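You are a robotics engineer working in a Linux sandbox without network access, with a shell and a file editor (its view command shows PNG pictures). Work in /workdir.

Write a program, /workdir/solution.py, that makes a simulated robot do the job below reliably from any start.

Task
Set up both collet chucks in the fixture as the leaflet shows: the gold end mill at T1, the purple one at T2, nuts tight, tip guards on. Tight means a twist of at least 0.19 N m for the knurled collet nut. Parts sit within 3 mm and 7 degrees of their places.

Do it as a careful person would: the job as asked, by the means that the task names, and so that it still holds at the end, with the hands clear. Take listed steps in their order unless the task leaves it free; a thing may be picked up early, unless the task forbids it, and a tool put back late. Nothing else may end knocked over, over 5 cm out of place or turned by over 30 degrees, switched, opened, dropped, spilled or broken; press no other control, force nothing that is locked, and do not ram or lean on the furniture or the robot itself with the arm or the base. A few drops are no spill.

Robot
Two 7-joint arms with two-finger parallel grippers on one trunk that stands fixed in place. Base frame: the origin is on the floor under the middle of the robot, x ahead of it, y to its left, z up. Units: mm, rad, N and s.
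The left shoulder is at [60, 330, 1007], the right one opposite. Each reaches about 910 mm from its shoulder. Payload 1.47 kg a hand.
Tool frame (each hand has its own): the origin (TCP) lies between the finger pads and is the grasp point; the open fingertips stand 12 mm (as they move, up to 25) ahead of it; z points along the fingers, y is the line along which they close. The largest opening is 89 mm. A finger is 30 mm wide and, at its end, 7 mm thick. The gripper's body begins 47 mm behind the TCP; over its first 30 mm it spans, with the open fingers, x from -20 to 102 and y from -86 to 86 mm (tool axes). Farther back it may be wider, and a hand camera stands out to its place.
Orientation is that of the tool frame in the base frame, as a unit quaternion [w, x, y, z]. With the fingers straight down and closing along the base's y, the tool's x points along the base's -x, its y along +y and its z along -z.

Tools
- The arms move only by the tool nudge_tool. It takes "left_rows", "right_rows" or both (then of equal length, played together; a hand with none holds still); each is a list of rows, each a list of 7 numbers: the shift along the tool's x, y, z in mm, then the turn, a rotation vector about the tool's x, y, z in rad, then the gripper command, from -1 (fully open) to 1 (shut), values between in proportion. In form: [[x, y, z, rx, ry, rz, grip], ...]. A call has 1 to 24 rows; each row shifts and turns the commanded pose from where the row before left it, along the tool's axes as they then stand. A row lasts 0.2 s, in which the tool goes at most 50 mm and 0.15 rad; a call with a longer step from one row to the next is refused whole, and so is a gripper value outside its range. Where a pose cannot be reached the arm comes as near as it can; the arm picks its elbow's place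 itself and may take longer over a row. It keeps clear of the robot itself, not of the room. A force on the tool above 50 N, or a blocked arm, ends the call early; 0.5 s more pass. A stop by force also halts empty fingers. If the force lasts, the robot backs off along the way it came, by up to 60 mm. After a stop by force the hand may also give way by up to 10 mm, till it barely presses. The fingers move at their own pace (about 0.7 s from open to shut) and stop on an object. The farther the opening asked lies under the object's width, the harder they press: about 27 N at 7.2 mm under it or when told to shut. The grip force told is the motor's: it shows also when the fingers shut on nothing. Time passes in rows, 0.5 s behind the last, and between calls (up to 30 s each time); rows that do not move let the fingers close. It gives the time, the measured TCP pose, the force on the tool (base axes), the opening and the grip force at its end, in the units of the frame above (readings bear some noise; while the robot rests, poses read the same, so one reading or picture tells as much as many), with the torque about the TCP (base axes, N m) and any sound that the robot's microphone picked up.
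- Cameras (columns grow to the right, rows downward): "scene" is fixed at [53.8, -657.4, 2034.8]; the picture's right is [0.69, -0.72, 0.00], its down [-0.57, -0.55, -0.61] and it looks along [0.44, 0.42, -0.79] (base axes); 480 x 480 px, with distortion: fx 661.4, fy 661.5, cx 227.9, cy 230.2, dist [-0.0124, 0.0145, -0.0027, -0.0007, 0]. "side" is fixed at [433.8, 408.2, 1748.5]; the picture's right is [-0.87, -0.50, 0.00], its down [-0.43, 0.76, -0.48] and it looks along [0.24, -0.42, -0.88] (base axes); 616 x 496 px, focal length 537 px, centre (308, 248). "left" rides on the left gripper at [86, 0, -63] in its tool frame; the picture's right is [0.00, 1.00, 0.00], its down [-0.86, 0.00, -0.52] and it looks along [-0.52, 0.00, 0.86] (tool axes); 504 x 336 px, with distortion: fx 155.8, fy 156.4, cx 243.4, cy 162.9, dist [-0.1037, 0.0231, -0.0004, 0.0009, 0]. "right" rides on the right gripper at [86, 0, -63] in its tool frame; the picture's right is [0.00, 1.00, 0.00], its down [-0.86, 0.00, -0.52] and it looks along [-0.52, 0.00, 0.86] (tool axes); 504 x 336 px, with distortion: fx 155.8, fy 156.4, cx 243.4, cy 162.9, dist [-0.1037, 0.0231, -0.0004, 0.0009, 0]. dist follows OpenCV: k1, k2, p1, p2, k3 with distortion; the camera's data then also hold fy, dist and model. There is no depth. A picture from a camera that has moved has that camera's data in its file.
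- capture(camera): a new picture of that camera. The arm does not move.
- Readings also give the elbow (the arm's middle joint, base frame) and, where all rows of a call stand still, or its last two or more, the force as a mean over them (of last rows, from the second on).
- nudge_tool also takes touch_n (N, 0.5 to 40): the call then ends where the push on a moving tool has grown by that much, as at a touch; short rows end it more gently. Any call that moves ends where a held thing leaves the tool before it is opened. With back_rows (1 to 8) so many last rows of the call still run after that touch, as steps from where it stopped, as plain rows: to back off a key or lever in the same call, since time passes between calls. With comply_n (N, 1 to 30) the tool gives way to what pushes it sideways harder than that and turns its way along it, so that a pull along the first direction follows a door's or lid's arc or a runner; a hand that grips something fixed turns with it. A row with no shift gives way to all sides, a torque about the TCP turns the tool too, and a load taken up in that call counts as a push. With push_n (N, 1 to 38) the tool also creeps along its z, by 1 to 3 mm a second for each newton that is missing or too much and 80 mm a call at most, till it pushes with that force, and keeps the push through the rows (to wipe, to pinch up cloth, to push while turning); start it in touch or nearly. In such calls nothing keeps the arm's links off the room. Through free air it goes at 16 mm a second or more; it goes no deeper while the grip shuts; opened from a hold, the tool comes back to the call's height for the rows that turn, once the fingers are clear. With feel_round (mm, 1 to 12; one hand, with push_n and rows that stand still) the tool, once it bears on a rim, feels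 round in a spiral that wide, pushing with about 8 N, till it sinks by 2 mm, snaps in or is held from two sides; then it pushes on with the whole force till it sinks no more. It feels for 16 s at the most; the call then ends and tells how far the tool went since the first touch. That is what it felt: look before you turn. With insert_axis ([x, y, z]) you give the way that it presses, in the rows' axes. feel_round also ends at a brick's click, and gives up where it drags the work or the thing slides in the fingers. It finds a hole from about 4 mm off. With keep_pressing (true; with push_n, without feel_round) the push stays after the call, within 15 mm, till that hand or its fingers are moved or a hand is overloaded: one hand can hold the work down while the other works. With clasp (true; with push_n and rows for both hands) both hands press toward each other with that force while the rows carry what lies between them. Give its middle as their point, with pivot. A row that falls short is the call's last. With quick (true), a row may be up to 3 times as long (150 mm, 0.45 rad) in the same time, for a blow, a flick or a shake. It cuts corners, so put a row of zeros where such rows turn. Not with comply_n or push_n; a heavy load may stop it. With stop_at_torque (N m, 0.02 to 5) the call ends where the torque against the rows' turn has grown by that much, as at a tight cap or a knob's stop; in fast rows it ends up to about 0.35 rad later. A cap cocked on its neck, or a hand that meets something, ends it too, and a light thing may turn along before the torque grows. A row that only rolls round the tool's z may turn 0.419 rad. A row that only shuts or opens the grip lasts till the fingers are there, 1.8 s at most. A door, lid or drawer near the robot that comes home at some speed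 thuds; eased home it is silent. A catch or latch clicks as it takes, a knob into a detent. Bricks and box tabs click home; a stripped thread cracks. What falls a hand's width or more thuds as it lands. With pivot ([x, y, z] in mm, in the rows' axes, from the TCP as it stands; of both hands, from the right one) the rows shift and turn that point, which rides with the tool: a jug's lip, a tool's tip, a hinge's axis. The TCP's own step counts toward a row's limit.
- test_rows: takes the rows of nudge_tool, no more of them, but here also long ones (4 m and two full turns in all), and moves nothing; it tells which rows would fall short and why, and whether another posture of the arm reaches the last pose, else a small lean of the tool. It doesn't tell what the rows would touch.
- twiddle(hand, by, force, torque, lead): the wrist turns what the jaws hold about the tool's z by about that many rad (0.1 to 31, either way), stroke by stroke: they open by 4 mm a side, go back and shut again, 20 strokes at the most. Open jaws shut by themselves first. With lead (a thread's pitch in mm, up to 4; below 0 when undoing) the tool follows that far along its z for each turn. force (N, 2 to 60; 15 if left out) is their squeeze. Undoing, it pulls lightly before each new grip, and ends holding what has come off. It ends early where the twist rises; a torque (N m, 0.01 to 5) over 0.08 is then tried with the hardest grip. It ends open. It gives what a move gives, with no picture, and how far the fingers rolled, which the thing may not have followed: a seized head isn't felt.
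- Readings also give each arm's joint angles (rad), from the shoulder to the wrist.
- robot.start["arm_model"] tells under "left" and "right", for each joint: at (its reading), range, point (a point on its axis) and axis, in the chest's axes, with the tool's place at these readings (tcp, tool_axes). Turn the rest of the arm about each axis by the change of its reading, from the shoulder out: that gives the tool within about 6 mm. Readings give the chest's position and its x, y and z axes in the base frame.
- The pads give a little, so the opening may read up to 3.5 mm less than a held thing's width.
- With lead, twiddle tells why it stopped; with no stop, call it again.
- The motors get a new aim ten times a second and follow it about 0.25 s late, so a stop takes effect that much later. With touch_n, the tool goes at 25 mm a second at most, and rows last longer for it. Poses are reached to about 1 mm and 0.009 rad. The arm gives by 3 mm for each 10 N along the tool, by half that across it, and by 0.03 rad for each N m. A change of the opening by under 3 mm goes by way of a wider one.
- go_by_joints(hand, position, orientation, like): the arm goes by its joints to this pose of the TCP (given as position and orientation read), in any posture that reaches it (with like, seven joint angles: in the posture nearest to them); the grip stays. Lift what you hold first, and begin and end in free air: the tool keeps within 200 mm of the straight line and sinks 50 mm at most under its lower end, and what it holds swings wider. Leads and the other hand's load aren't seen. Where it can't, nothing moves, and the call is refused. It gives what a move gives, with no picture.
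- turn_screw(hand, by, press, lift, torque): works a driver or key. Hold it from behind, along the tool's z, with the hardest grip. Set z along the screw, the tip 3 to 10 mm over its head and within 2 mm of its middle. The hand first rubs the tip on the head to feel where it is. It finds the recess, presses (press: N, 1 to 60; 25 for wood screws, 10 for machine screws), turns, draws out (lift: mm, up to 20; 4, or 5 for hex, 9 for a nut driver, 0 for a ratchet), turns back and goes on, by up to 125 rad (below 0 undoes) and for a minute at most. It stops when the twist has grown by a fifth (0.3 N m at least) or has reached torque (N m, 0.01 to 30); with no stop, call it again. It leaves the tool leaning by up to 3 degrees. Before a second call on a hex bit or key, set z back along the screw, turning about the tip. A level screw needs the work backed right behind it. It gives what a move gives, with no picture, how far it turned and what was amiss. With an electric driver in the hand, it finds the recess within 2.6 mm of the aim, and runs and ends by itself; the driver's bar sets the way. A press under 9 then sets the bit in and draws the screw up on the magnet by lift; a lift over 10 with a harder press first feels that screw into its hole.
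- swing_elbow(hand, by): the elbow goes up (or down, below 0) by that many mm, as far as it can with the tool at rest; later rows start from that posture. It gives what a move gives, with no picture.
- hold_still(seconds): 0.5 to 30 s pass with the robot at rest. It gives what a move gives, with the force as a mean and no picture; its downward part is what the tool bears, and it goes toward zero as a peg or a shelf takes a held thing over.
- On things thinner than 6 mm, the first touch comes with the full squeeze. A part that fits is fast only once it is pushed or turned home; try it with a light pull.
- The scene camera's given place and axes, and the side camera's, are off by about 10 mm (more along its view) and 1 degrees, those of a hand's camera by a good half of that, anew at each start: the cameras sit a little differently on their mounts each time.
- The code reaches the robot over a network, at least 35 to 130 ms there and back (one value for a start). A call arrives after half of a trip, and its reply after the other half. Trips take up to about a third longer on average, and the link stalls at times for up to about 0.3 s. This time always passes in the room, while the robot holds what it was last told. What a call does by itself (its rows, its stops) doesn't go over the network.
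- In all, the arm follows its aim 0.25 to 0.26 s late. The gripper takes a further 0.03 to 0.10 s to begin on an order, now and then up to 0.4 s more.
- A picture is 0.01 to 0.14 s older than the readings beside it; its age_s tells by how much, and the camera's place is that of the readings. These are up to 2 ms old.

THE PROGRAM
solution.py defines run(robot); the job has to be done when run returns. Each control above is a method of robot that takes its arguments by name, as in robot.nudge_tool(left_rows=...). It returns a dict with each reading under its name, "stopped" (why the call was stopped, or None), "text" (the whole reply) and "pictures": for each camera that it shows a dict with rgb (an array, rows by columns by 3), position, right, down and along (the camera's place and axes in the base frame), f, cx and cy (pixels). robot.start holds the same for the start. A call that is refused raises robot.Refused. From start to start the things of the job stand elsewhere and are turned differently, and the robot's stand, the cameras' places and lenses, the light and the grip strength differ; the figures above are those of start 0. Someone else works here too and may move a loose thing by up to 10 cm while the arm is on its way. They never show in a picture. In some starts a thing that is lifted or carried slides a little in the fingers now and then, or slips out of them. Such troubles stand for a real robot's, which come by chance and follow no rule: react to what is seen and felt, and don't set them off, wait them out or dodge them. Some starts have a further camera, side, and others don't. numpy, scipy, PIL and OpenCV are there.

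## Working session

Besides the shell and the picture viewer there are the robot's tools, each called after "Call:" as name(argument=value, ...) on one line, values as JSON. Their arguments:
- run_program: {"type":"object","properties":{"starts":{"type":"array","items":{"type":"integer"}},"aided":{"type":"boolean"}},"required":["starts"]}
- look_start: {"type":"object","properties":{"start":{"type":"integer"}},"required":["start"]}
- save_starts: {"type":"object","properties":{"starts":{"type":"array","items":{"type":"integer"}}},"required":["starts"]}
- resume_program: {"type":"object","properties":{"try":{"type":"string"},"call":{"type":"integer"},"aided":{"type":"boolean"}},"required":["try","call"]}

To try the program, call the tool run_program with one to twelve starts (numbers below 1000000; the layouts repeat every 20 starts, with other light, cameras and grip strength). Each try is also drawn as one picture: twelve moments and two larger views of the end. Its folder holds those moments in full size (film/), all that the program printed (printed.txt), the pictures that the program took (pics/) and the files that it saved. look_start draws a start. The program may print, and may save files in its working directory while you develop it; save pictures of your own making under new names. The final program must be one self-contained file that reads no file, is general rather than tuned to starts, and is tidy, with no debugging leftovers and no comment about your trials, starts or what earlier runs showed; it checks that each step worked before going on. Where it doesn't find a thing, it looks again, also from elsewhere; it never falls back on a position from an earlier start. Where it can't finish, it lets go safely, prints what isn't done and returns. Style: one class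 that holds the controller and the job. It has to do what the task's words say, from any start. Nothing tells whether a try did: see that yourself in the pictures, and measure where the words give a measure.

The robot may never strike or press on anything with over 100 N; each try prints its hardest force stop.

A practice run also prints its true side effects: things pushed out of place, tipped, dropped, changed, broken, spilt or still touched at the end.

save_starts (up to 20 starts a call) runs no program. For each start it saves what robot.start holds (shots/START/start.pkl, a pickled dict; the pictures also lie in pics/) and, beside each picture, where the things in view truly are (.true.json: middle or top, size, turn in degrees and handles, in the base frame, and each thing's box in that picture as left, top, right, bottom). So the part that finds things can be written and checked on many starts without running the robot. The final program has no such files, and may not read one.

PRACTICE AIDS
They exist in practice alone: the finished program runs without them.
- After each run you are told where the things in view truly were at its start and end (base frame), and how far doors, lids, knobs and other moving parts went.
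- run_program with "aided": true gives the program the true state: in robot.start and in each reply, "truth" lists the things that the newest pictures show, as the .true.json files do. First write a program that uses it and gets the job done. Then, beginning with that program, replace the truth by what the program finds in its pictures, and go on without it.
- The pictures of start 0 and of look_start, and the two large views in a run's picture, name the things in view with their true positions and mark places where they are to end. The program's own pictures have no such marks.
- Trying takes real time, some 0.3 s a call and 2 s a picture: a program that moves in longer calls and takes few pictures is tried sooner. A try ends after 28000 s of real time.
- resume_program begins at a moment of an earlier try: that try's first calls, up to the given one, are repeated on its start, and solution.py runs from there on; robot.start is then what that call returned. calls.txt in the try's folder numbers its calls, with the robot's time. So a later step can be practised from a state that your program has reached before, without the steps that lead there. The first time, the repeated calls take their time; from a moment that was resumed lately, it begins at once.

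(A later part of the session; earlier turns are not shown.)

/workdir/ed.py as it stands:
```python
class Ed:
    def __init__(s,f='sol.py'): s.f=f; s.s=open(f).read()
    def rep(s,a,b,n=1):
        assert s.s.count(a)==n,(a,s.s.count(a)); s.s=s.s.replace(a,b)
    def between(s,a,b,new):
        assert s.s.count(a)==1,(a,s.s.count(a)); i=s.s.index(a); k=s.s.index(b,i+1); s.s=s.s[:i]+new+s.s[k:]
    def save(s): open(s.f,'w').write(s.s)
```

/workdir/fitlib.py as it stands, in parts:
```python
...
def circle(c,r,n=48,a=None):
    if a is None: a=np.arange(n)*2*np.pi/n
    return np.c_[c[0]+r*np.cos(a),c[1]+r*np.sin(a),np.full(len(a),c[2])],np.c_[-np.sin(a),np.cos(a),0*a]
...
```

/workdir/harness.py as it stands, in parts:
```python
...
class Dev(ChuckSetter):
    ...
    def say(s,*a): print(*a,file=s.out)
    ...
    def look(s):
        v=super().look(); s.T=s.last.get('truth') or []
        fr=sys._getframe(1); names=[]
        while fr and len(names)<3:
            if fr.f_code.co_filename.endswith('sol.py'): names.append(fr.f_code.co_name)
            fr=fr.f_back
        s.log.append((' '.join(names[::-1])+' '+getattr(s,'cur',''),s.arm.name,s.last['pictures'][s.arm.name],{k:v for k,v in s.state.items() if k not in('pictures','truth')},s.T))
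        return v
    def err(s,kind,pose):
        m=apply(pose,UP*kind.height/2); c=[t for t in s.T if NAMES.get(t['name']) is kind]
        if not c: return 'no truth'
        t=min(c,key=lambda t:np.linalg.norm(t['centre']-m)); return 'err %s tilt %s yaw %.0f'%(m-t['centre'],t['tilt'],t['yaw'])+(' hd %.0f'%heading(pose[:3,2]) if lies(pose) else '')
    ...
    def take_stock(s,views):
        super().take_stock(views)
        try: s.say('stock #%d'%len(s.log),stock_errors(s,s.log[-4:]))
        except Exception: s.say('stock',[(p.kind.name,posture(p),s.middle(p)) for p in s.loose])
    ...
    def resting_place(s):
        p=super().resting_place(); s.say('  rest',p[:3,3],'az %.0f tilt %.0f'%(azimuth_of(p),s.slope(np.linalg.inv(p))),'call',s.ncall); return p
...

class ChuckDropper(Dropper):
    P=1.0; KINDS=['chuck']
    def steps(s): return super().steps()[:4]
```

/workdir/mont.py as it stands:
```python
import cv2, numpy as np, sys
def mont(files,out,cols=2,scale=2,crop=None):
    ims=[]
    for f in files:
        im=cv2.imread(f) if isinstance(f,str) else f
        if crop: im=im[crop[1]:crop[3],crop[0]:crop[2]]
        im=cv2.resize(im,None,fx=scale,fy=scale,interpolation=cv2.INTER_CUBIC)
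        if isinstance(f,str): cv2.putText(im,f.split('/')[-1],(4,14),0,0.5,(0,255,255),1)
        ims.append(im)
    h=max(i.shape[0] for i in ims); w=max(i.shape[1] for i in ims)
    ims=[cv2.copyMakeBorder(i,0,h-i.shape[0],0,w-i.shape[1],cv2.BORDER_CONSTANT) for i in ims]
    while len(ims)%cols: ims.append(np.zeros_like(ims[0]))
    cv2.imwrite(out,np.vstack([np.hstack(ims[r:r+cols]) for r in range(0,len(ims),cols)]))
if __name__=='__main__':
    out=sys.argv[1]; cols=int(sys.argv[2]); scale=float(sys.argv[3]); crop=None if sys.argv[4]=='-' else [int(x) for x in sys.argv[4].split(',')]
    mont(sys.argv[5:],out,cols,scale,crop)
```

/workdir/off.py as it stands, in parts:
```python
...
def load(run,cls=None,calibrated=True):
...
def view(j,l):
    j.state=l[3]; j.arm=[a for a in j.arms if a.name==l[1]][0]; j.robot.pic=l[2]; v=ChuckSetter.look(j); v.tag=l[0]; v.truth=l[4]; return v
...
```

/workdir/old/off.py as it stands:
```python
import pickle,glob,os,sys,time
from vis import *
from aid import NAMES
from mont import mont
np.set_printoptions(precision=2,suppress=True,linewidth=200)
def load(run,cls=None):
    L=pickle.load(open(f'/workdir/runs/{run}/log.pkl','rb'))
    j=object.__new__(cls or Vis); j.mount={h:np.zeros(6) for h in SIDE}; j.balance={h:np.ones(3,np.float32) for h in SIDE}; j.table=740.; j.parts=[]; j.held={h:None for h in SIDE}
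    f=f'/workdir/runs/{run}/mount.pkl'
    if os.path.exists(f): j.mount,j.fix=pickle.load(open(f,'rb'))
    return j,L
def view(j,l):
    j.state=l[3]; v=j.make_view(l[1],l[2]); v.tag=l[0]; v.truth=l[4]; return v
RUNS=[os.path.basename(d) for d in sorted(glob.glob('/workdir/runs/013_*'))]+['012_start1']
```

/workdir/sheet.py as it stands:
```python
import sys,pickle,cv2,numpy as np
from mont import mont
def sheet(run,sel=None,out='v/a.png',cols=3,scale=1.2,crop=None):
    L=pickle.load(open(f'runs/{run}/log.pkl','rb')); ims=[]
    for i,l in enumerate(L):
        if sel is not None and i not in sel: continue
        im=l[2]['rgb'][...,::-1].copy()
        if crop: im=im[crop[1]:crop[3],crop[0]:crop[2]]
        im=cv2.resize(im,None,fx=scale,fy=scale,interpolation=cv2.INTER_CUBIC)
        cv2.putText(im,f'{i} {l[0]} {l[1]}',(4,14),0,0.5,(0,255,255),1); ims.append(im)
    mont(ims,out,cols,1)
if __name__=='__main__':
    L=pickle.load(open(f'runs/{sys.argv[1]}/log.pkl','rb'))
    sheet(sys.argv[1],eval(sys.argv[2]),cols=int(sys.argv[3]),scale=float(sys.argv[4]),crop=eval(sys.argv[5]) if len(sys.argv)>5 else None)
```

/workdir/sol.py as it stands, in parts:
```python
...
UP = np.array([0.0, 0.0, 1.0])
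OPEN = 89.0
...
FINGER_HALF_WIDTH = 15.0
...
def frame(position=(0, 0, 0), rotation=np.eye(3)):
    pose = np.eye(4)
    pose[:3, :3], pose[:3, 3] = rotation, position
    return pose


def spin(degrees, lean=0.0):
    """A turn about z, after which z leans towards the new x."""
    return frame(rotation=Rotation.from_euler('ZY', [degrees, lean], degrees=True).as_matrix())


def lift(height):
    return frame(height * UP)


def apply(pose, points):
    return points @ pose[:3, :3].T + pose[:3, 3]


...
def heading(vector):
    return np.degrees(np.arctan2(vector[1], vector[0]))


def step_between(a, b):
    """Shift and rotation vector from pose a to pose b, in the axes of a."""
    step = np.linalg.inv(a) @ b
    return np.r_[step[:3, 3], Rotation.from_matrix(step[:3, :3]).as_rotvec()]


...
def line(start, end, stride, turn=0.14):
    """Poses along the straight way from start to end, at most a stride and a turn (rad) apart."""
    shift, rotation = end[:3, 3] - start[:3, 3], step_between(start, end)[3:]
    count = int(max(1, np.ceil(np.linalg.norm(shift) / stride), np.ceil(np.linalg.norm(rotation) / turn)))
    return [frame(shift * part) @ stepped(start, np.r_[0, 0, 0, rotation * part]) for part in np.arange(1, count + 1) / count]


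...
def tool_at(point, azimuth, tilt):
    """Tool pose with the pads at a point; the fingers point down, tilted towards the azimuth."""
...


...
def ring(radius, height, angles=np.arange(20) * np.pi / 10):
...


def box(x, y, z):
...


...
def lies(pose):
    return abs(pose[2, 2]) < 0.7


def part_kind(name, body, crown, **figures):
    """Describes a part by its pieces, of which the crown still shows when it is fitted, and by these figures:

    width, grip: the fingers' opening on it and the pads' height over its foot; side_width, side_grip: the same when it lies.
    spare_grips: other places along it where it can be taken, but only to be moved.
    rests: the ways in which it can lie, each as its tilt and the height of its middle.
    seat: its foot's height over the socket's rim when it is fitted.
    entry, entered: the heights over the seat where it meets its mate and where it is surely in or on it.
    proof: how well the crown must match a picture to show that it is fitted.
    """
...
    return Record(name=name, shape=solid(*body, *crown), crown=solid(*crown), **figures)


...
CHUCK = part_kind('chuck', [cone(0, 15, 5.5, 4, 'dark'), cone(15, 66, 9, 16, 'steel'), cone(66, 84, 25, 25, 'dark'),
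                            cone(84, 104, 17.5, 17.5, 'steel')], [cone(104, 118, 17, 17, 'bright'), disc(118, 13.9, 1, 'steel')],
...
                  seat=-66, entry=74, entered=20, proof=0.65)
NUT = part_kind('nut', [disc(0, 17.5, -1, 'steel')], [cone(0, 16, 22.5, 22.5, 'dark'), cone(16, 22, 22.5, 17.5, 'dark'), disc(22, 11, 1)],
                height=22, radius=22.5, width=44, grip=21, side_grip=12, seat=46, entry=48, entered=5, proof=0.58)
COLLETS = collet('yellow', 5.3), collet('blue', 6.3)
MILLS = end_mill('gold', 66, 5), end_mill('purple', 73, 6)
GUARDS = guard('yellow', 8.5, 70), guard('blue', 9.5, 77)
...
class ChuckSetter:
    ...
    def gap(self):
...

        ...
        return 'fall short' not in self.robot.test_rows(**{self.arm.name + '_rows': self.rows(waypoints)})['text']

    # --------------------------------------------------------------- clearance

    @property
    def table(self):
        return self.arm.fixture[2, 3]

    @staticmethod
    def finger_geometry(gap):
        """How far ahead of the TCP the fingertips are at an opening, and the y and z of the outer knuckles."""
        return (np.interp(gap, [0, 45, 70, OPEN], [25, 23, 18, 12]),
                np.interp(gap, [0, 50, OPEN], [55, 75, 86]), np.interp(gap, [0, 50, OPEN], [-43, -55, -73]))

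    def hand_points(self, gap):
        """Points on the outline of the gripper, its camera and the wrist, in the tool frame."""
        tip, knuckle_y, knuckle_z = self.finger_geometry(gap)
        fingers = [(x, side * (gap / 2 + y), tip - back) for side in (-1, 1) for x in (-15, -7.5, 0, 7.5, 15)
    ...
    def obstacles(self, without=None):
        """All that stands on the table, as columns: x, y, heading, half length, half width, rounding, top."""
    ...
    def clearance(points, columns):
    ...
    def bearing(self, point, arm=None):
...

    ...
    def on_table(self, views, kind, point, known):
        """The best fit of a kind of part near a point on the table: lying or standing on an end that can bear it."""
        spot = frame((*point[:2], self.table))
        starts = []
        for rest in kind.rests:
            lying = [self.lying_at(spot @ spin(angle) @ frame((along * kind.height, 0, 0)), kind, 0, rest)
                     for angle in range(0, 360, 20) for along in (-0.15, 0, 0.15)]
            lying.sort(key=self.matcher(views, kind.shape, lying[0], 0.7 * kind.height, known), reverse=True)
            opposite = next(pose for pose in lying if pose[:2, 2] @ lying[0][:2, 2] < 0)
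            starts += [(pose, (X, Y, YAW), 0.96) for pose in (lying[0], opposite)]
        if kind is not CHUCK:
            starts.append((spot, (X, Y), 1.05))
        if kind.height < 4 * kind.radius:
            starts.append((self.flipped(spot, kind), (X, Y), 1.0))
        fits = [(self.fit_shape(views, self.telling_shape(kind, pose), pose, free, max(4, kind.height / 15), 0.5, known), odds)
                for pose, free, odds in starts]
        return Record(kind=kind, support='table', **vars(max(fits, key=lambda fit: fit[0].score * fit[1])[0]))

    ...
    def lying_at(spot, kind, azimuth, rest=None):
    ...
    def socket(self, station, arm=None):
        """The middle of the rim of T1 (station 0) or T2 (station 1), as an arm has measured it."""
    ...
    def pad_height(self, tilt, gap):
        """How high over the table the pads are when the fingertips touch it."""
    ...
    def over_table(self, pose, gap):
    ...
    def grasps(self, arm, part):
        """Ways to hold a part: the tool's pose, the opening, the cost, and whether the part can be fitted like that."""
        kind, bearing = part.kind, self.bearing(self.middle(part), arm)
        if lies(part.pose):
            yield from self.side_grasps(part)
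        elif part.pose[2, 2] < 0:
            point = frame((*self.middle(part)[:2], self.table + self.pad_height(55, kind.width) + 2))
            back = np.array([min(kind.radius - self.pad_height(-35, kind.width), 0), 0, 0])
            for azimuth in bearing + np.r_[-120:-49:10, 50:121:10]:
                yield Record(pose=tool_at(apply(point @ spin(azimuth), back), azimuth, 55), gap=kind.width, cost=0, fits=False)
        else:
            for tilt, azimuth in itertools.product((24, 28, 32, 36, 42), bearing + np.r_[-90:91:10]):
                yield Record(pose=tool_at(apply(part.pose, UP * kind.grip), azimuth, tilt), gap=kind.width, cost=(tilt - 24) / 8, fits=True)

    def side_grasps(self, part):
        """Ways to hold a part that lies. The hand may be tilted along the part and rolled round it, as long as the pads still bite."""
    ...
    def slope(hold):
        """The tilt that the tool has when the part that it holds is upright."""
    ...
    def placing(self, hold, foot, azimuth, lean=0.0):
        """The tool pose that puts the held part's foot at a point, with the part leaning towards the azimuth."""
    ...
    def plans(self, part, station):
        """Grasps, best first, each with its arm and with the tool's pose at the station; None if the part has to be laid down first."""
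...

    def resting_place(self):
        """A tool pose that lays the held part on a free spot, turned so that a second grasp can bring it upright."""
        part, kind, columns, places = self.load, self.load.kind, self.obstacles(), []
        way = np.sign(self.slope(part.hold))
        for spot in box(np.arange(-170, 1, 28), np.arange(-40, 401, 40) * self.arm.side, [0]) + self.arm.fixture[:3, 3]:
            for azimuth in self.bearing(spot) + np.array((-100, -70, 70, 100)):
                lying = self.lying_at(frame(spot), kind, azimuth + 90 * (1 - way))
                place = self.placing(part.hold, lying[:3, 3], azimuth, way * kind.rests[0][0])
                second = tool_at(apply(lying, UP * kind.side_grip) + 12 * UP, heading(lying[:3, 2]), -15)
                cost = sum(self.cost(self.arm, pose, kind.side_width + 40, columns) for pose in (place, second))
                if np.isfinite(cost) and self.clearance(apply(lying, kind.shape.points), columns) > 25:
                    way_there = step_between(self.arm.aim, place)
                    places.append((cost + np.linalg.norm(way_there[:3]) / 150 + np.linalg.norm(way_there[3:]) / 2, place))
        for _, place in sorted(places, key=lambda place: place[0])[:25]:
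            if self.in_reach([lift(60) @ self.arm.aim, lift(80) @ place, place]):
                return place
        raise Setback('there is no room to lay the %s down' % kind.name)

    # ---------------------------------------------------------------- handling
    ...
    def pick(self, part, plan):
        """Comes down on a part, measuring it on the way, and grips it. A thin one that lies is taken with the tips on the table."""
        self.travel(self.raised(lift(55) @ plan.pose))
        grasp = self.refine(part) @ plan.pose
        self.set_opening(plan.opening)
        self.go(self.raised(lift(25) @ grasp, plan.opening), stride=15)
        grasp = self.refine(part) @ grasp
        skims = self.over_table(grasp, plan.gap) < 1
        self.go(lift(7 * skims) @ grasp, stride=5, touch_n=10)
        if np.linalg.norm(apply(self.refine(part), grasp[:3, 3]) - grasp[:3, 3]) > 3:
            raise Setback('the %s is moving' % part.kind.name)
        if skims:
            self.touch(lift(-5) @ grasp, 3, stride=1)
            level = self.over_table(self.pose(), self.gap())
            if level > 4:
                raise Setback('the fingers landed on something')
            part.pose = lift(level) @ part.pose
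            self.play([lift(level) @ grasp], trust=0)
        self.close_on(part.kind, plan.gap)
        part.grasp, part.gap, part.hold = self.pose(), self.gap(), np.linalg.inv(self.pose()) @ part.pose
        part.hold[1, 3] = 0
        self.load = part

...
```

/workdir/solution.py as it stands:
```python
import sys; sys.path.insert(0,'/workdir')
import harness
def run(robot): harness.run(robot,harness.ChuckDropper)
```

```bash
cd /workdir && sed -n '/STEP fit c 1/,$p' runs/030_start1/dev.txt | cut -c1-200 | head -48; echo; grep -A16 "STEP key_in" runs/030_start7/dev.txt | cut -c1-190 | grep -v "^stock\|refine"
```

```text
STEP fit c 1 t 183.5 call 123
  examine #34 lying q0.47 err [-1.1  1.3 -0.7] tilt 73 yaw -40 hd -135
  plan [647.9 112.3 761.3] left cost 15.1 az 217->-14 tilt -28->43 roll 24  call 128
  refine #34 q0.53 a2415 err [ 0.8  2.4 -0.7] tilt 73 yaw -40 hd -134
  refine #35 q0.53 a2424 err [-0.   3.5 -0.7] tilt 73 yaw -40 hd -133
  refine #36 q0.62 a2237 err [-7.3 -5.7 -0.7] tilt 75 yaw -46 hd -122
  SETBACK the chuck is no longer where it was t 200.0 call 135 [ 0.5  0.9  0.2  1.3 -0.8  1.3 -1.6] 62.5
stock #41 leafl 2/-0 chuck 2/-0 end m 3/-1 gem 0.8 q0.85 pem 2.4 q0.41 c!lying 1.8 q0.47 n 0.9 q0.71 btg 1.2 q0.63 yc 1.3 q0.38 ytg 0.7 q0.76 bc!lying 393.0 q0.49 n 1.6 q0.54
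  examine #43 lying q0.45 err [-0.9  0.8 -0.7] tilt 73 yaw -48 hd -140
  plan [649.1 112.8 761.3] left cost 19.5 az 212->-14 tilt -28->43 roll 24  call 154
  refine #43 q0.51 a2501 err [ 0.7  1.4 -0.7] tilt 73 yaw -48 hd -139
  refine #44 q0.52 a2429 err [-0.2  3.2 -0.7] tilt 73 yaw -48 hd -137
  refine #45 q0.52 a2429 err [-0.2  3.2 -0.7] tilt 73 yaw -48 hd -137
  touch over end [ 1.1 -0.7  5.6] stopped in row 12 (left hand): F [-0.9  0.6  2. ] gap 61.7 call 162
  DROP chuck foot [584.3   3.4 808.3] call 165
  SETBACK practice drop t 254.8 call 166 [ 0.5  0.5  0.2  1.6 -0.3  0.8 -0.1] 0.0
  release foot [585.    4.  808.5] gap 0.0
  inspect #48 c q 0.31 off None seat err [63.4 42.  16.3] tilt 177 yaw -19
  SETBACK the chuck is not on its station t 262.4 call 173 [ 0.6  0.6  0.2  1.6 -0.2  0.4  0.2] 88.9
stock #52 leafl 1/-0 chuck 2/-1 end m 2/-0 gem 0.7 q0.84 pem 2.3 q0.45 n 0.9 q0.61 c!lying 46.6 q0.15 n 0.6 q0.59 btg 0.9 q0.69 bc!lying 6.4 q0.32 ytg 0.6 q0.76 MISSING ['yellow collet']
  examine #54 lying q0.25 err [  6.   -7.9 -38.3] tilt 177 yaw -19 hd 77
  SETBACK there is no way to grasp the chuck t 286.9 call 189 [ 0.4  0.4  0.   2.2 -0.1  0.3  0.1] 88.8
stock #58 leafl 2/-0 chuck 3/0 end m 3/0 gem 0.8 q0.84 pem 2.3 q0.43 c!lying 49.1 q0.31 n 1.3 q0.68 n 0.7 q0.49 btg 0.7 q0.68 ytg 0.6 q0.75 bc!lying 6.7 q0.27 MISSING ['yellow collet']
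  examine #61 lying q0.28 err [ -1.9  -6.4 -35.8] tilt 173 yaw -22 hd 59
  SETBACK there is no way to grasp the chuck t 316.4 call 209 [ 0.3  0.5  0.1  1.9 -0.1  0.5  0.1] 88.8
stock #65 leafl 2/-0 chuck 4/-1 end m 3/-0 gem 0.8 q0.87 pem 1.7 q0.46 n 1.2 q0.72 c!lying 49.3 q0.19 n 1.1 q0.56 btg 1.3 q0.60 ytg 1.1 q0.77 bc!lying 6.7 q0.27 MISSING ['yellow collet']
  examine #67 lying q0.28 err [  6.   -6.3 -38.3] tilt 177 yaw -20 hd 74
  SETBACK there is no way to grasp the chuck t 345.1 call 227 [ 0.4  0.4  0.1  2.1 -0.2  0.2  0.2] 88.8
stock #71 leafl 1/-0 chuck 2/-0 end m 2/-0 gem 0.9 q0.87 pem 2.5 q0.39 n 2.0 q0.72 c!lying 47.3 q0.14 n 0.8 q0.63 bc!lying 6.5 q0.34 btg 1.2 q0.72 ytg 1.1 q0.71 MISSING ['yellow collet']
  examine #73 lying q0.29 err [  7.6  -5.8 -38.3] tilt 177 yaw -20 hd 80
  SETBACK there is no way to grasp the chuck t 374.3 call 245 [ 0.3  0.4  0.1  2.2 -0.1  0.3  0.2] 88.8
stock #77 leafl 2/-0 chuck 2/1 end m 3/-1 gem 0.8 q0.86 pem 2.2 q0.49 c!lying 47.8 q0.30 n 1.2 q0.65 n!inverted 0.9 q0.45 btg 0.7 q0.71 ytg 0.6 q0.76 bc!lying 7.1 q0.28 MISSING ['yellow collet']
  examine #80 lying q0.28 err [ -1.8  -7.4 -35.8] tilt 173 yaw -23 hd 59
  SETBACK there is no way to grasp the chuck t 405.6 call 265 [ 0.3  0.5  0.1  1.9 -0.1  0.5  0.1] 88.8
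stock #84 leafl 3/-0 chuck 3/-1 end m 4/-0 gem 0.9 q0.88 pem 2.6 q0.45 n 1.2 q0.71 c!lying 45.4 q0.13 n 0.9 q0.57 btg 0.7 q0.64 bc!lying 6.8 q0.30 ytg 1.1 q0.76 MISSING ['yellow collet']
  examine #86 lying q0.32 err [  7.1  -0.4 -38.3] tilt 177 yaw -22 hd 78
  SETBACK there is no way to grasp the chuck t 432.8 call 283 [ 0.3  0.4  0.1  2.2 -0.1  0.3  0.2] 88.8
stock #90 leafl 1/-0 chuck 4/-0 end m 2/-1 gem 0.7 q0.85 pem 2.3 q0.46 c!lying 46.2 q0.15 n 1.2 q0.60 n 0.7 q0.58 bc!lying 6.8 q0.31 ytg 0.6 q0.75 btg 0.9 q0.65 MISSING ['yellow collet']
  examine #92 lying q0.28 err [  4.7  -7.5 -38.3] tilt 177 yaw -22 hd 71
  SETBACK there is no way to grasp the chuck t 460.2 call 301 [ 0.3  0.4  0.1  2.2 -0.1  0.3  0.2] 88.8
stock #96 leafl 3/-0 chuck 3/-0 end m 3/-1 gem 0.8 q0.86 pem 2.6 q0.44 c!lying 43.8 q0.19 n 1.0 q0.71 n 0.7 q0.51 btg 1.3 q0.73 ytg 0.6 q0.75 bc!lying 6.3 q0.27 MISSING ['yellow collet']
  examine #99 lying q0.30 err [ -7.8  -2.7 -36.8] tilt 171 yaw -23 hd 38
  plan [ 657.2 -162.7  764.2] right cost 23.0 az 38->38 tilt 45->45 roll 15 RELAY call 322
  refine #99 q-0.07 a2301 err [-47.6  37.4   2.2] tilt 73 yaw 81 hd 32
  SETBACK the chuck is no longer where it was t 493.0 call 324 [ 0.1  0.6  0.1  2.2 -0.3 -0.4 -0.3] 88.8
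END t 502.5 calls 328 pics 100 cpu 79

STEP key_in  0 t 159.4 call 107
  stroke -26 dz -0.4 stopped in row 15 (left hand): the torque grew by the amount twist 0.03 F [ 0.4  0.1 -0.1] call 113
  touch over end [ 0.5 -0.2  9.9] stopped in row 4 (left hand):  F [0.6 0.  0.6] gap 34.7 call 115
  inspect #32 c q 0.97 off [0.  1.  6.5] seat err [ 0.5 -0.1 -7.5] tilt 0 yaw -55
  SETBACK the chuck did not drop onto its keys t 179.5 call 122 [ 0.4  0.4  0.2  1.9 -0.2  0.4  0.2] 89.1
  stroke -36 dz -7.3 stopped in row 20 (left hand): the torque grew by the amount twist 0.01 F [ 1.2  0.8 -0.2] call 142
  touch over end [ 0.1 -0.4  9.9] stopped in row 4 (left hand):  F [-1.2  0.3  0. ] gap 34.5 call 144
  inspect #38 c q 0.95 off [ 0.  1. -1.] seat err [ 0.5 -1.1 -0.5] tilt 0 yaw -90
STEP fit c 1 t 224.4 call 151
  examine #40 lying q0.46 err [-0.1 -0.5 -0.5] tilt 73 yaw 1 hd -119
  plan [598.9  63.5 761.5] left cost 17.4 az 236->-14 tilt 1->73 roll 14  call 156
  DROP chuck foot [542.7 -70.  829.4] call 166
  SETBACK practice drop t 248.5 call 167 [ 0.4  0.5  0.4  1.7 -0.8  0.6  1. ] 0.0
--
STEP key_in  1 t 331.3 call 219
  stroke -90 dz 0.1 None twist 0.08 F [ 1.6 -0.8  6.3] call 226
  stroke -90 dz -0.4 None twist 0.05 F [-1.7 -0.3  5.4] call 232
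  stroke -89 dz -0.8 None twist 0.05 F [-0.1 -3.   5.5] call 238
  inspect #58 c q 0.97 off [-1.   0.   6.5] seat err [ 0.5 -1.6 -7.4] tilt 0 yaw -7
  SETBACK the chuck did not drop onto its keys t 396.7 call 248 [ 0.4  0.3  0.1  2.  -0.1  0.4  0.1] 88.6
  stroke -87 dz -6.6 stopped in row 21 (right hand): the torque grew by the amoun twist -0.00 F [-0.7  0.5  0. ] call 269
    miss [ 4.2 -0.3 -8.7  0.1  0.9  0.1] rows 4 call 271 [ 57.  46. -45.  89.  17.  35.  38.] []
  touch over end [-0.2  0.4  9.6] None F [-3.7 -0.2  8.7] gap 34.7 call 271
    miss [ 3.9 -0.3 -7.8 -0.7 -0.2 -0.1] rows 1 call 272 [ 57.  47. -45.  89.  17.  36.  38.] []
  inspect #64 c q 0.99 off [ 1.  -2.  -0.5] seat err [-1.5  0.4 -0.4] tilt 0 yaw -90
END t 451.9 calls 280 pics 64 cpu 35
```

```bash
cd /workdir && python sheet.py 030_start1 "[46,47,51,52,53,58]" 3 1.0
```

```text
(no output)
```

View /workdir/v/a.png

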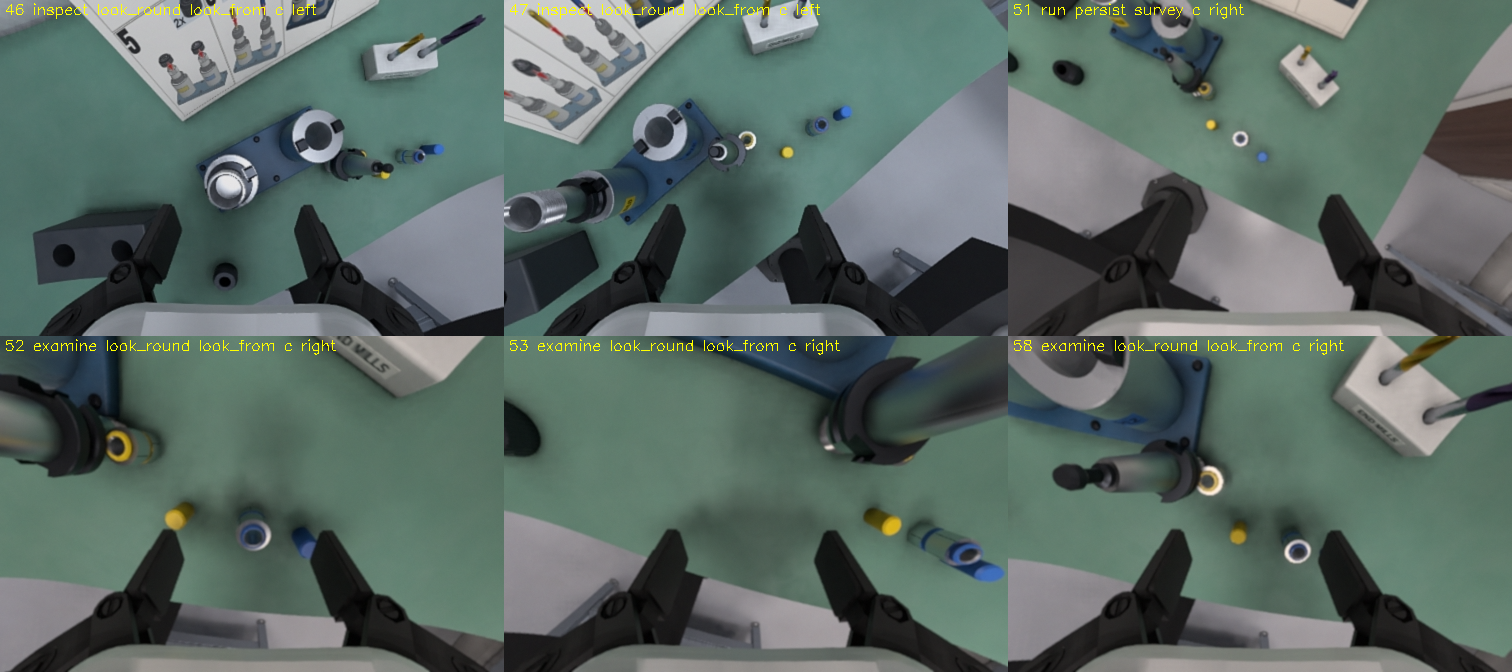

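```bash
cd /workdir && cat cover.py; grep -n "side_width\|side_grip\|spare_grips" sol.py
```

```text
from off import *
j,L=load('021_start9'); j.state=L[0][3]
V=[view(j,l) for l in L[12:16]]; j.take_stock(V); print(stock_errors(j,L[12:16]))
j.loose=[p for p in j.loose if p.kind not in (CHUCK,*COLLETS,MILLS[0])]
for k,st in [(CHUCK,0),(CHUCK,1),(COLLETS[0],0),(COLLETS[1],1)]: j.fitted.append(Record(kind=k,pose=j.socket(st)@lift(k.seat),support='station'))
def at(kind,x,y,h): return Record(kind=kind,support='table',pose=j.lying_at(frame((x,y,j.table)),kind,h))
t=time.time(); P=j.plans(at(MILLS[0],743,-206,108),0); print(len(P),time.time()-t,[(p.arm.name,round(p.cost,1),p.place is None) for p in P[:3]])
rng=np.random.default_rng(0); im=np.full((420,900,3),255,np.uint8); ims=[]
cols=j.obstacles()
for kind in (MILLS[0],GUARDS[0],CHUCK,NUT):
    im=np.full((400,900,3),255,np.uint8)
    G=box(np.arange(450,850,3),np.arange(-450,450,3),[j.table+5])
    for c in cols:
        x,y,a,l,w,r,top=c; R=spin(a)[:2,:2]
        pts=np.array([R@(np.array([sx*l,sy*w]))+q[:2]+[x,y] for sx in(-1,1) for sy in(-1,1) for q in ring(r,0)])
        cv2.fillConvexPoly(im,cv2.convexHull(np.c_[450-pts[:,1],850-pts[:,0]].astype(np.int32)),(200,200,200))
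    n=[0,0,0]
    while sum(n)<70:
        p=at(kind,rng.uniform(520,790),rng.uniform(-380,300),rng.uniform(0,360))
        if j.clearance(apply(p.pose,kind.shape.points),cols)<0.5: continue
        P=j.plans(p,0); k=2 if not P else int(P[0].place is None); n[k]+=1
        a,b=[(int(450-q[1]),int(850-q[0])) for q in (p.pose[:3,3],apply(p.pose,UP*kind.height))]
        c=[(0,160,0),(255,0,0),(0,0,255)][k]; cv2.line(im,a,b,c,2); cv2.circle(im,b,4,c,-1)
    print(kind.name,n); ims.append(im)
mont(ims,'v/a.png',2,1)
132:    width, grip: the fingers' opening on it and the pads' height over its foot; side_width, side_grip: the same when it lies.
133:    spare_grips: other places along it where it can be taken, but only to be moved.
139:    figures = {'side_width': figures['width'], 'spare_grips': (), 'rests': ((90, figures['radius']),), **figures}
148:                     height=36, radius=13, rests=((90, 12.5),), width=25.5, grip=36, side_grip=34, spare_grips=(18, 3),
155:                     height=height, radius=radius, width=2 * radius, grip=height - 2, side_grip=height - 14,
156:                     spare_grips=(height / 2, 14), seat=26, entry=36, entered=24, proof=0.45)
161:                     height=25, radius=radius, width=2 * radius, grip=27, side_grip=18, spare_grips=(6,),
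167:                  height=118, radius=25, rests=((73, 22), (90, 24.5)), width=34, grip=108, side_width=49, side_grip=85,
170:                height=22, radius=22.5, width=44, grip=21, side_grip=12, seat=46, entry=48, entered=5, proof=0.58)
977:        for grip, turn, tilt, roll in itertools.product((kind.side_grip, *kind.spare_grips), (0, 180),
981:            rise = max(-self.over_table(pose, kind.side_width), 0) / rolled[2, 2]
982:            bite = self.pad_height(tilt, kind.side_width) - rise
984:                firm = grip == kind.side_grip and bite > min(0.85 * kind.radius, 7.5)
985:                yield Record(pose=frame(rise * rolled[:3, 2]) @ pose, gap=kind.side_width,
1040:                second = tool_at(apply(lying, UP * kind.side_grip) + 12 * UP, heading(lying[:3, 2]), -15)
1041:                cost = sum(self.cost(self.arm, pose, kind.side_width + 40, columns) for pose in (place, second))
```

```bash
cd /workdir && cat > e3.py <<'EOF'
from ed import Ed
e=Ed()
e.between("    width, grip: the fingers' opening on it","    rests: the ways",'''    width, grip: the fingers' opening on it and the pads' height over its foot.
    side_grips: such openings and places for when it lies. The first one serves to fit it, the others only to move it.
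''')
e.rep("    figures = {'side_width': figures['width'], 'spare_grips': (), 'rests': ((90, figures['radius']),), **figures}\n","    figures.setdefault('rests', [(90, figures['radius'])])\n")
e.rep("height=36, radius=13, rests=((90, 12.5),), width=25.5, grip=36, side_grip=34, spare_grips=(18, 3),",
      "height=36, radius=13, rests=[(90, 12.5)], width=25.5, grip=36, side_grips=[(25.5, 34), (25.5, 18), (25.5, 3)],")
e.rep('''grip=height - 2, side_grip=height - 14,
                     spare_grips=(height / 2, 14), seat=26,''','''grip=height - 2,
                     side_grips=[(2 * radius, place) for place in (height - 14, height / 2, 14)],
                     seat=26,''')
e.rep("grip=27, side_grip=18, spare_grips=(6,),","grip=27, side_grips=[(2 * radius, 18), (2 * radius, 6)],")
e.rep('''rests=((73, 22), (90, 24.5)), width=34, grip=108, side_width=49, side_grip=85,
''','''rests=[(73, 22), (90, 24.5)], width=34, grip=108,
                  side_grips=[(49, 85), (34, 101), (30.5, 50), (27.5, 38), (24, 26)],
''')
e.rep("grip=21, side_grip=12, seat=46, entry=48, entered=5, proof=0.58)","grip=21, side_grips=[(44, 12)],\n                seat=46, entry=48, entered=5, proof=0.58)")
e.rep("        if kind.height < 4 * kind.radius:\n","        if kind not in MILLS:\n")
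e.between("            yield from self.side_grasps(part)\n","        else:\n            for tilt, azimuth in itertools.product((24, 28",'''            yield from self.side_grasps(part)
            yield from self.end_grasps(part)
        elif part.pose[2, 2] < 0:
            width, grip = kind.side_grips[0]
            point = frame((*self.middle(part)[:2], self.table + max(self.pad_height(55, width) + 2, kind.height - grip)))
            back = np.array([min(kind.rests[0][1] - self.pad_height(-35, width), 0), 0, 0])
            for azimuth in bearing + np.r_[-120:-49:10, 50:121:10]:
                yield Record(pose=tool_at(apply(point @ spin(azimuth), back), azimuth, 55), gap=width, cost=0, fits=False)
''')
e.between("        for grip, turn, tilt, roll in itertools.product((kind.side_grip","    @staticmethod\n    def slope",'''        for (width, grip), turn, tilt, roll in itertools.product(kind.side_grips, (0, 180), (-30, -22, -15, -10, 0, 15, 25, 35, 45),
                                                                 (0, -10, 10, -15, 15, -25, 25)):
            rolled = frame(apply(part.pose, UP * grip), Rotation.from_rotvec(axis * np.radians(roll)).as_matrix())
            pose = rolled @ tool_at((0, 0, 0), heading(axis) + turn, tilt)
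            rise = max(-self.over_table(pose, width), 0) / rolled[2, 2]
            bite = self.pad_height(tilt, width) - rise
            if bite > 1.8:
                firm = (width, grip) == kind.side_grips[0] and bite > min(0.85 * kind.radius, 7.5)
                yield Record(pose=frame(rise * rolled[:3, 2]) @ pose, gap=width, cost=abs(tilt + 15) / 15 + abs(roll) / 10 + 15 / bite,
                             fits=firm and 0 < self.slope(np.linalg.inv(pose) @ part.pose) < 81)

    def end_grasps(self, part):
        """Ways to hold a part that lies by its two ends, to move it away from what it has rolled against."""
        width, middle = part.kind.height, self.middle(part)
        for turn, tilt, aside in itertools.product((-90, 90), (-25, -12, 0, 12, 25, 40), (-12, -6, 0, 6, 12)):
            pose = tool_at(middle, heading(part.pose[:3, 2]) + turn, tilt) @ frame((aside, 0, 0))
            pose = lift(max(-self.over_table(pose, width), 0)) @ pose
            x, _, z = apply(np.linalg.inv(pose), middle)
            if width < OPEN - 13 and abs(x) < FINGER_HALF_WIDTH - 2 and z < self.finger_geometry(width)[0] - 2:
                yield Record(pose=pose, gap=width, cost=6 + abs(x) / 6, fits=False)

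''')
e.between("    def resting_place(self):","        for _, place in sorted(places",'''    def resting_place(self):
        """A tool pose that lays the held part on a free spot, turned so that a second grasp can bring it upright."""
        part, kind, columns, places = self.load, self.load.kind, self.obstacles(), []
        lying, tool = part.pose, part.grasp
        if not lies(part.pose):
            lying = self.lying_at(frame(self.table * UP), kind, 0)
            tool = self.placing(part.hold, lying[:3, 3], 0, kind.rests[0][0])
        origin = frame((*apply(lying, UP * kind.height / 2)[:2], self.table)) @ spin(heading(lying[:3, 2]))
        width, grip = kind.side_grips[0]
        for spot in box(np.arange(-170, 1, 28), np.arange(-40, 401, 40) * self.arm.side, [0]) + self.arm.fixture[:3, 3]:
            for azimuth in self.bearing(spot) + np.array((-100, -70, 70, 100)):
                move = frame(spot) @ spin(azimuth) @ np.linalg.inv(origin)
                place, second = move @ tool, tool_at(apply(move @ lying, UP * grip) + 12 * UP, azimuth, -15)
                cost = sum(self.cost(self.arm, pose, max(width + 40, part.gap + 16), columns) for pose in (place, second))
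                if np.isfinite(cost) and self.clearance(apply(move @ lying, kind.shape.points), columns) > 25:
                    way_there = step_between(self.arm.aim, place)
                    places.append((cost + np.linalg.norm(way_there[:3]) / 150 + np.linalg.norm(way_there[3:]) / 2, place))
''')
e.rep("        part.hold[1, 3] = 0\n","        part.hold[1, 3] -= apply(part.hold, UP * part.kind.height / 2)[1]\n")
e.save()
EOF
python e3.py && cat > cover.py <<'EOF'
from off import *
import sys
rng=np.random.default_rng(0); ims=[]
j,L=load(sys.argv[1]); j.state=L[0][3]
V=[view(j,l) for l in L[12:16]]; j.take_stock(V); ALL=j.loose
def at(kind,x,y,h,r): return Record(kind=kind,support='table',pose=j.lying_at(frame((x,y,j.table)),kind,h,r))
for kind,n_fit in ((CHUCK,1),(COLLETS[0],2),(MILLS[0],4),(NUT,6),(GUARDS[0],8)):
    order=[(CHUCK,0),(CHUCK,1),(COLLETS[0],0),(COLLETS[1],1),(MILLS[0],0),(MILLS[1],1),(NUT,1),(NUT,0)][:n_fit]
    j.fitted=[Record(kind=k,pose=j.socket(st)@lift(k.seat),support='station') for k,st in order]
    j.loose=[p for p in ALL if p.kind is not kind and p.kind not in [k for k,_ in order]]
    cols=j.obstacles()
    im=np.full((400,900,3),255,np.uint8)
    for c in cols:
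        x,y,a,l,w,r,top=c; R=spin(a)[:2,:2]
        pts=np.array([R@(np.array([sx*l,sy*w]))+q[:2]+[x,y] for sx in(-1,1) for sy in(-1,1) for q in ring(r,0)])
        cv2.fillConvexPoly(im,cv2.convexHull(np.c_[450-pts[:,1],850-pts[:,0]].astype(np.int32)),(200,200,200))
    n=[0,0,0]; t0=time.time()
    while sum(n)<40:
        p=at(kind,rng.uniform(560,800),rng.uniform(-330,230),rng.uniform(0,360),kind.rests[rng.integers(len(kind.rests))])
        pts=np.vstack([apply(p.pose,kind.shape.points)]+[apply(p.pose,ring(kind.radius*(.5 if kind is CHUCK else 1),z)) for z in np.linspace(0,kind.height,6)])
        if not 0<j.clearance(pts,cols)<3: continue
        P=j.plans(p,int(kind is CHUCK)); k=2 if not P else int(P[0].place is None); n[k]+=1
        a,b=[(int(450-q[1]),int(850-q[0])) for q in (p.pose[:3,3],apply(p.pose,UP*kind.height))]
        c=[(0,160,0),(255,0,0),(0,0,255)][k]; cv2.line(im,a,b,c,2); cv2.circle(im,b,4,c,-1)
    print(kind.name,n,'%.1f s each'%((time.time()-t0)/40),flush=True); cv2.putText(im,kind.name,(5,20),0,.7,(0,0,0)); ims.append(im)
mont(ims,'v/a.png',2,1)
EOF
OMP_NUM_THREADS=1 python cover.py 030_start3
```

```text
chuck [26, 11, 3] 0.6 s each
yellow collet [8, 20, 12] 0.3 s each
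gold end mill [10, 20, 10] 0.3 s each
nut [12, 14, 14] 0.1 s each
yellow tip guard [3, 16, 21] 0.2 s each
```

View /workdir/v/a.png

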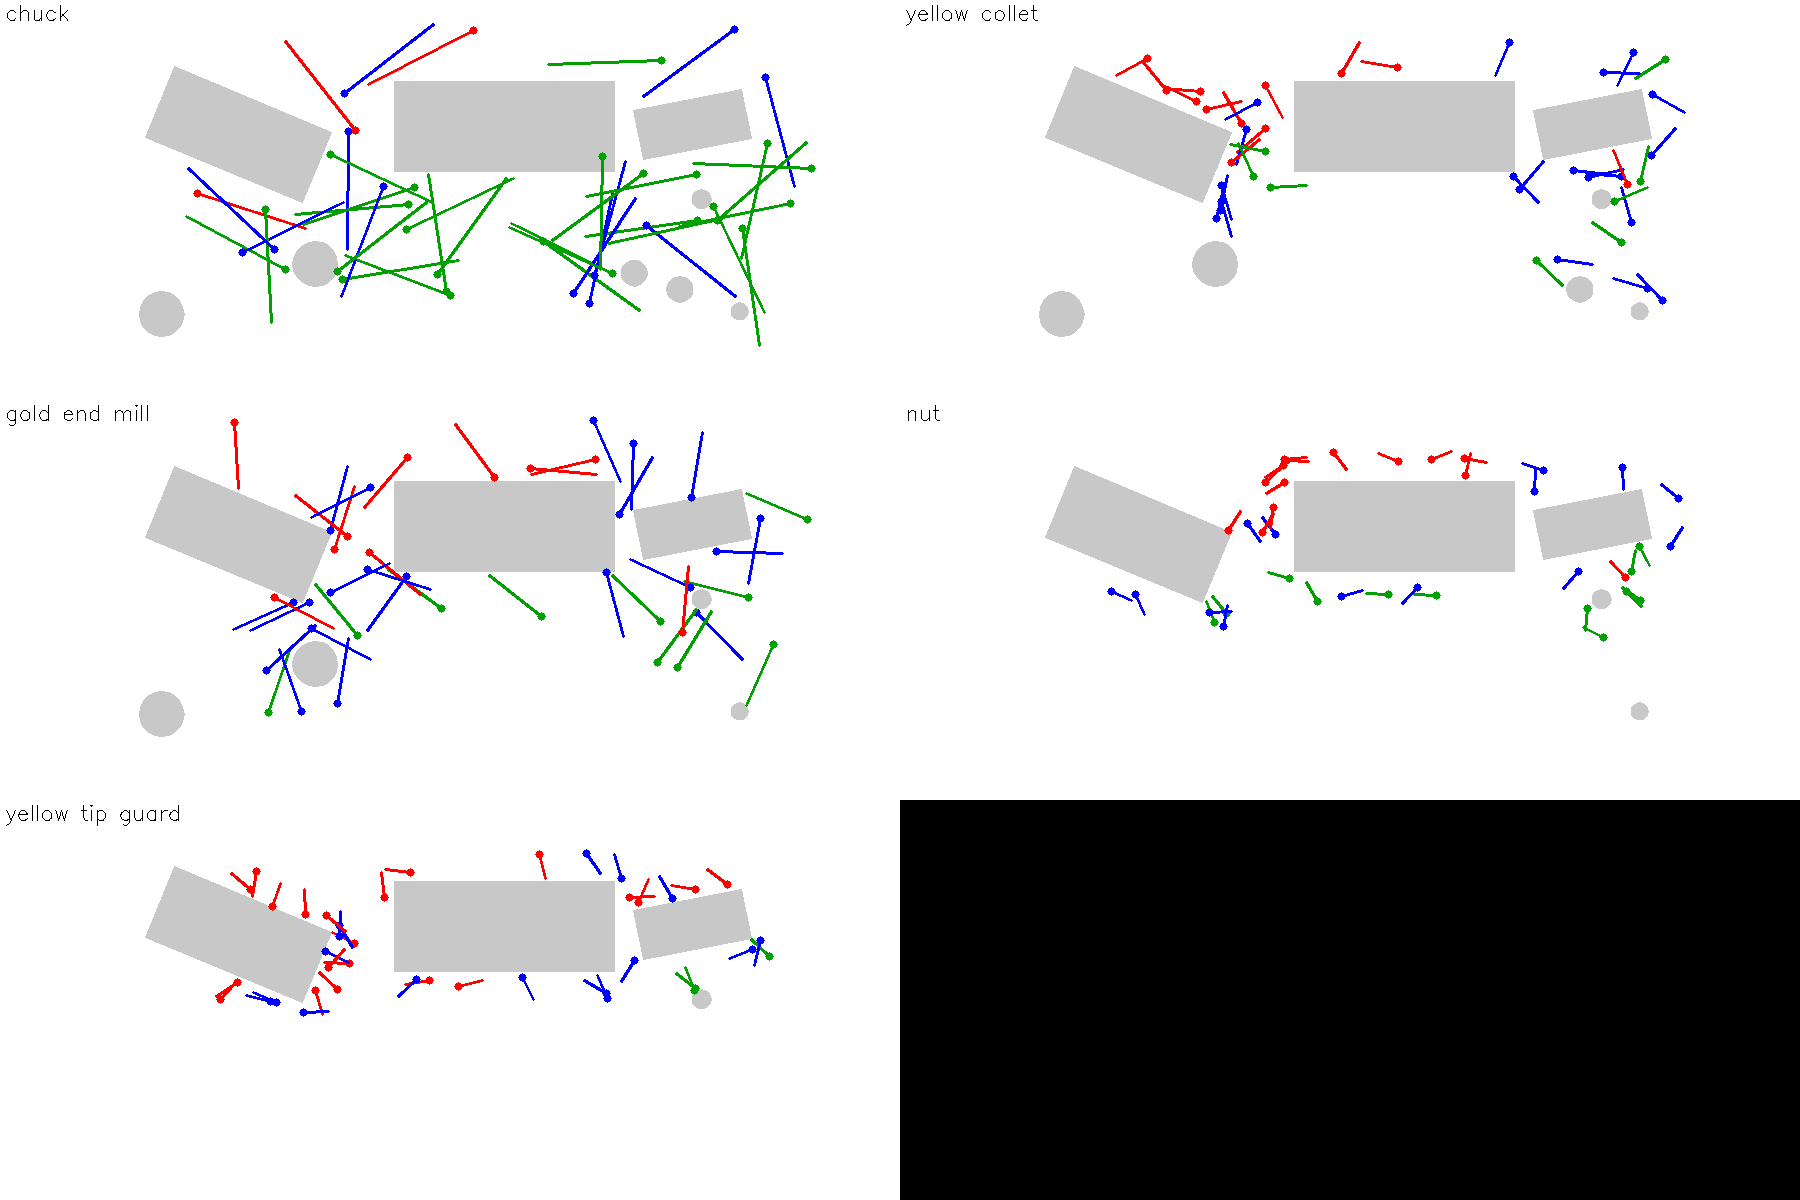

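```bash
cd /workdir && cat >> harness.py <<'EOF'

class Forcer(Tumbler):
    """Practice only: like Tumbler, but first takes lying parts by a fallback grasp."""
    ROUNDS=12; KINDS=(GUARDS[0],COLLETS[1],MILLS[1],MILLS[0],NUT,CHUCK,CHUCK)
    def tumble(s,kind,station):
        s.force=True; super().tumble(kind,station)
    def plans(s,part,station):
        P=super().plans(part,station)
        if s.force and lies(part.pose):
            s.force=False; g=part.kind.height if part.kind is not CHUCK else CHUCK.side_grips[1+s.rng.integers(4)][0]
            F=[p for p in P if p.gap==g]; s.rng.shuffle(F[:0]); k=int(s.rng.integers(max(1,min(len(F),25))))
            s.say('  FORCE',g,len(F),k); return F[k:]+P
        return P
    def close_on(s,kind,width):
        try: super().close_on(kind,width)
        finally: s.say('  close',width,s.gap())
    def put_down(s,place):
        p=s.load; super().put_down(place); s.look(); s.say('  LAID',s.err(p.kind,p.pose))
EOF
sed -i 's/ChuckDropper/Forcer/' solution.py; cat solution.py
```

```text
import sys; sys.path.insert(0,'/workdir')
import harness
def run(robot): harness.run(robot,harness.Forcer)
```

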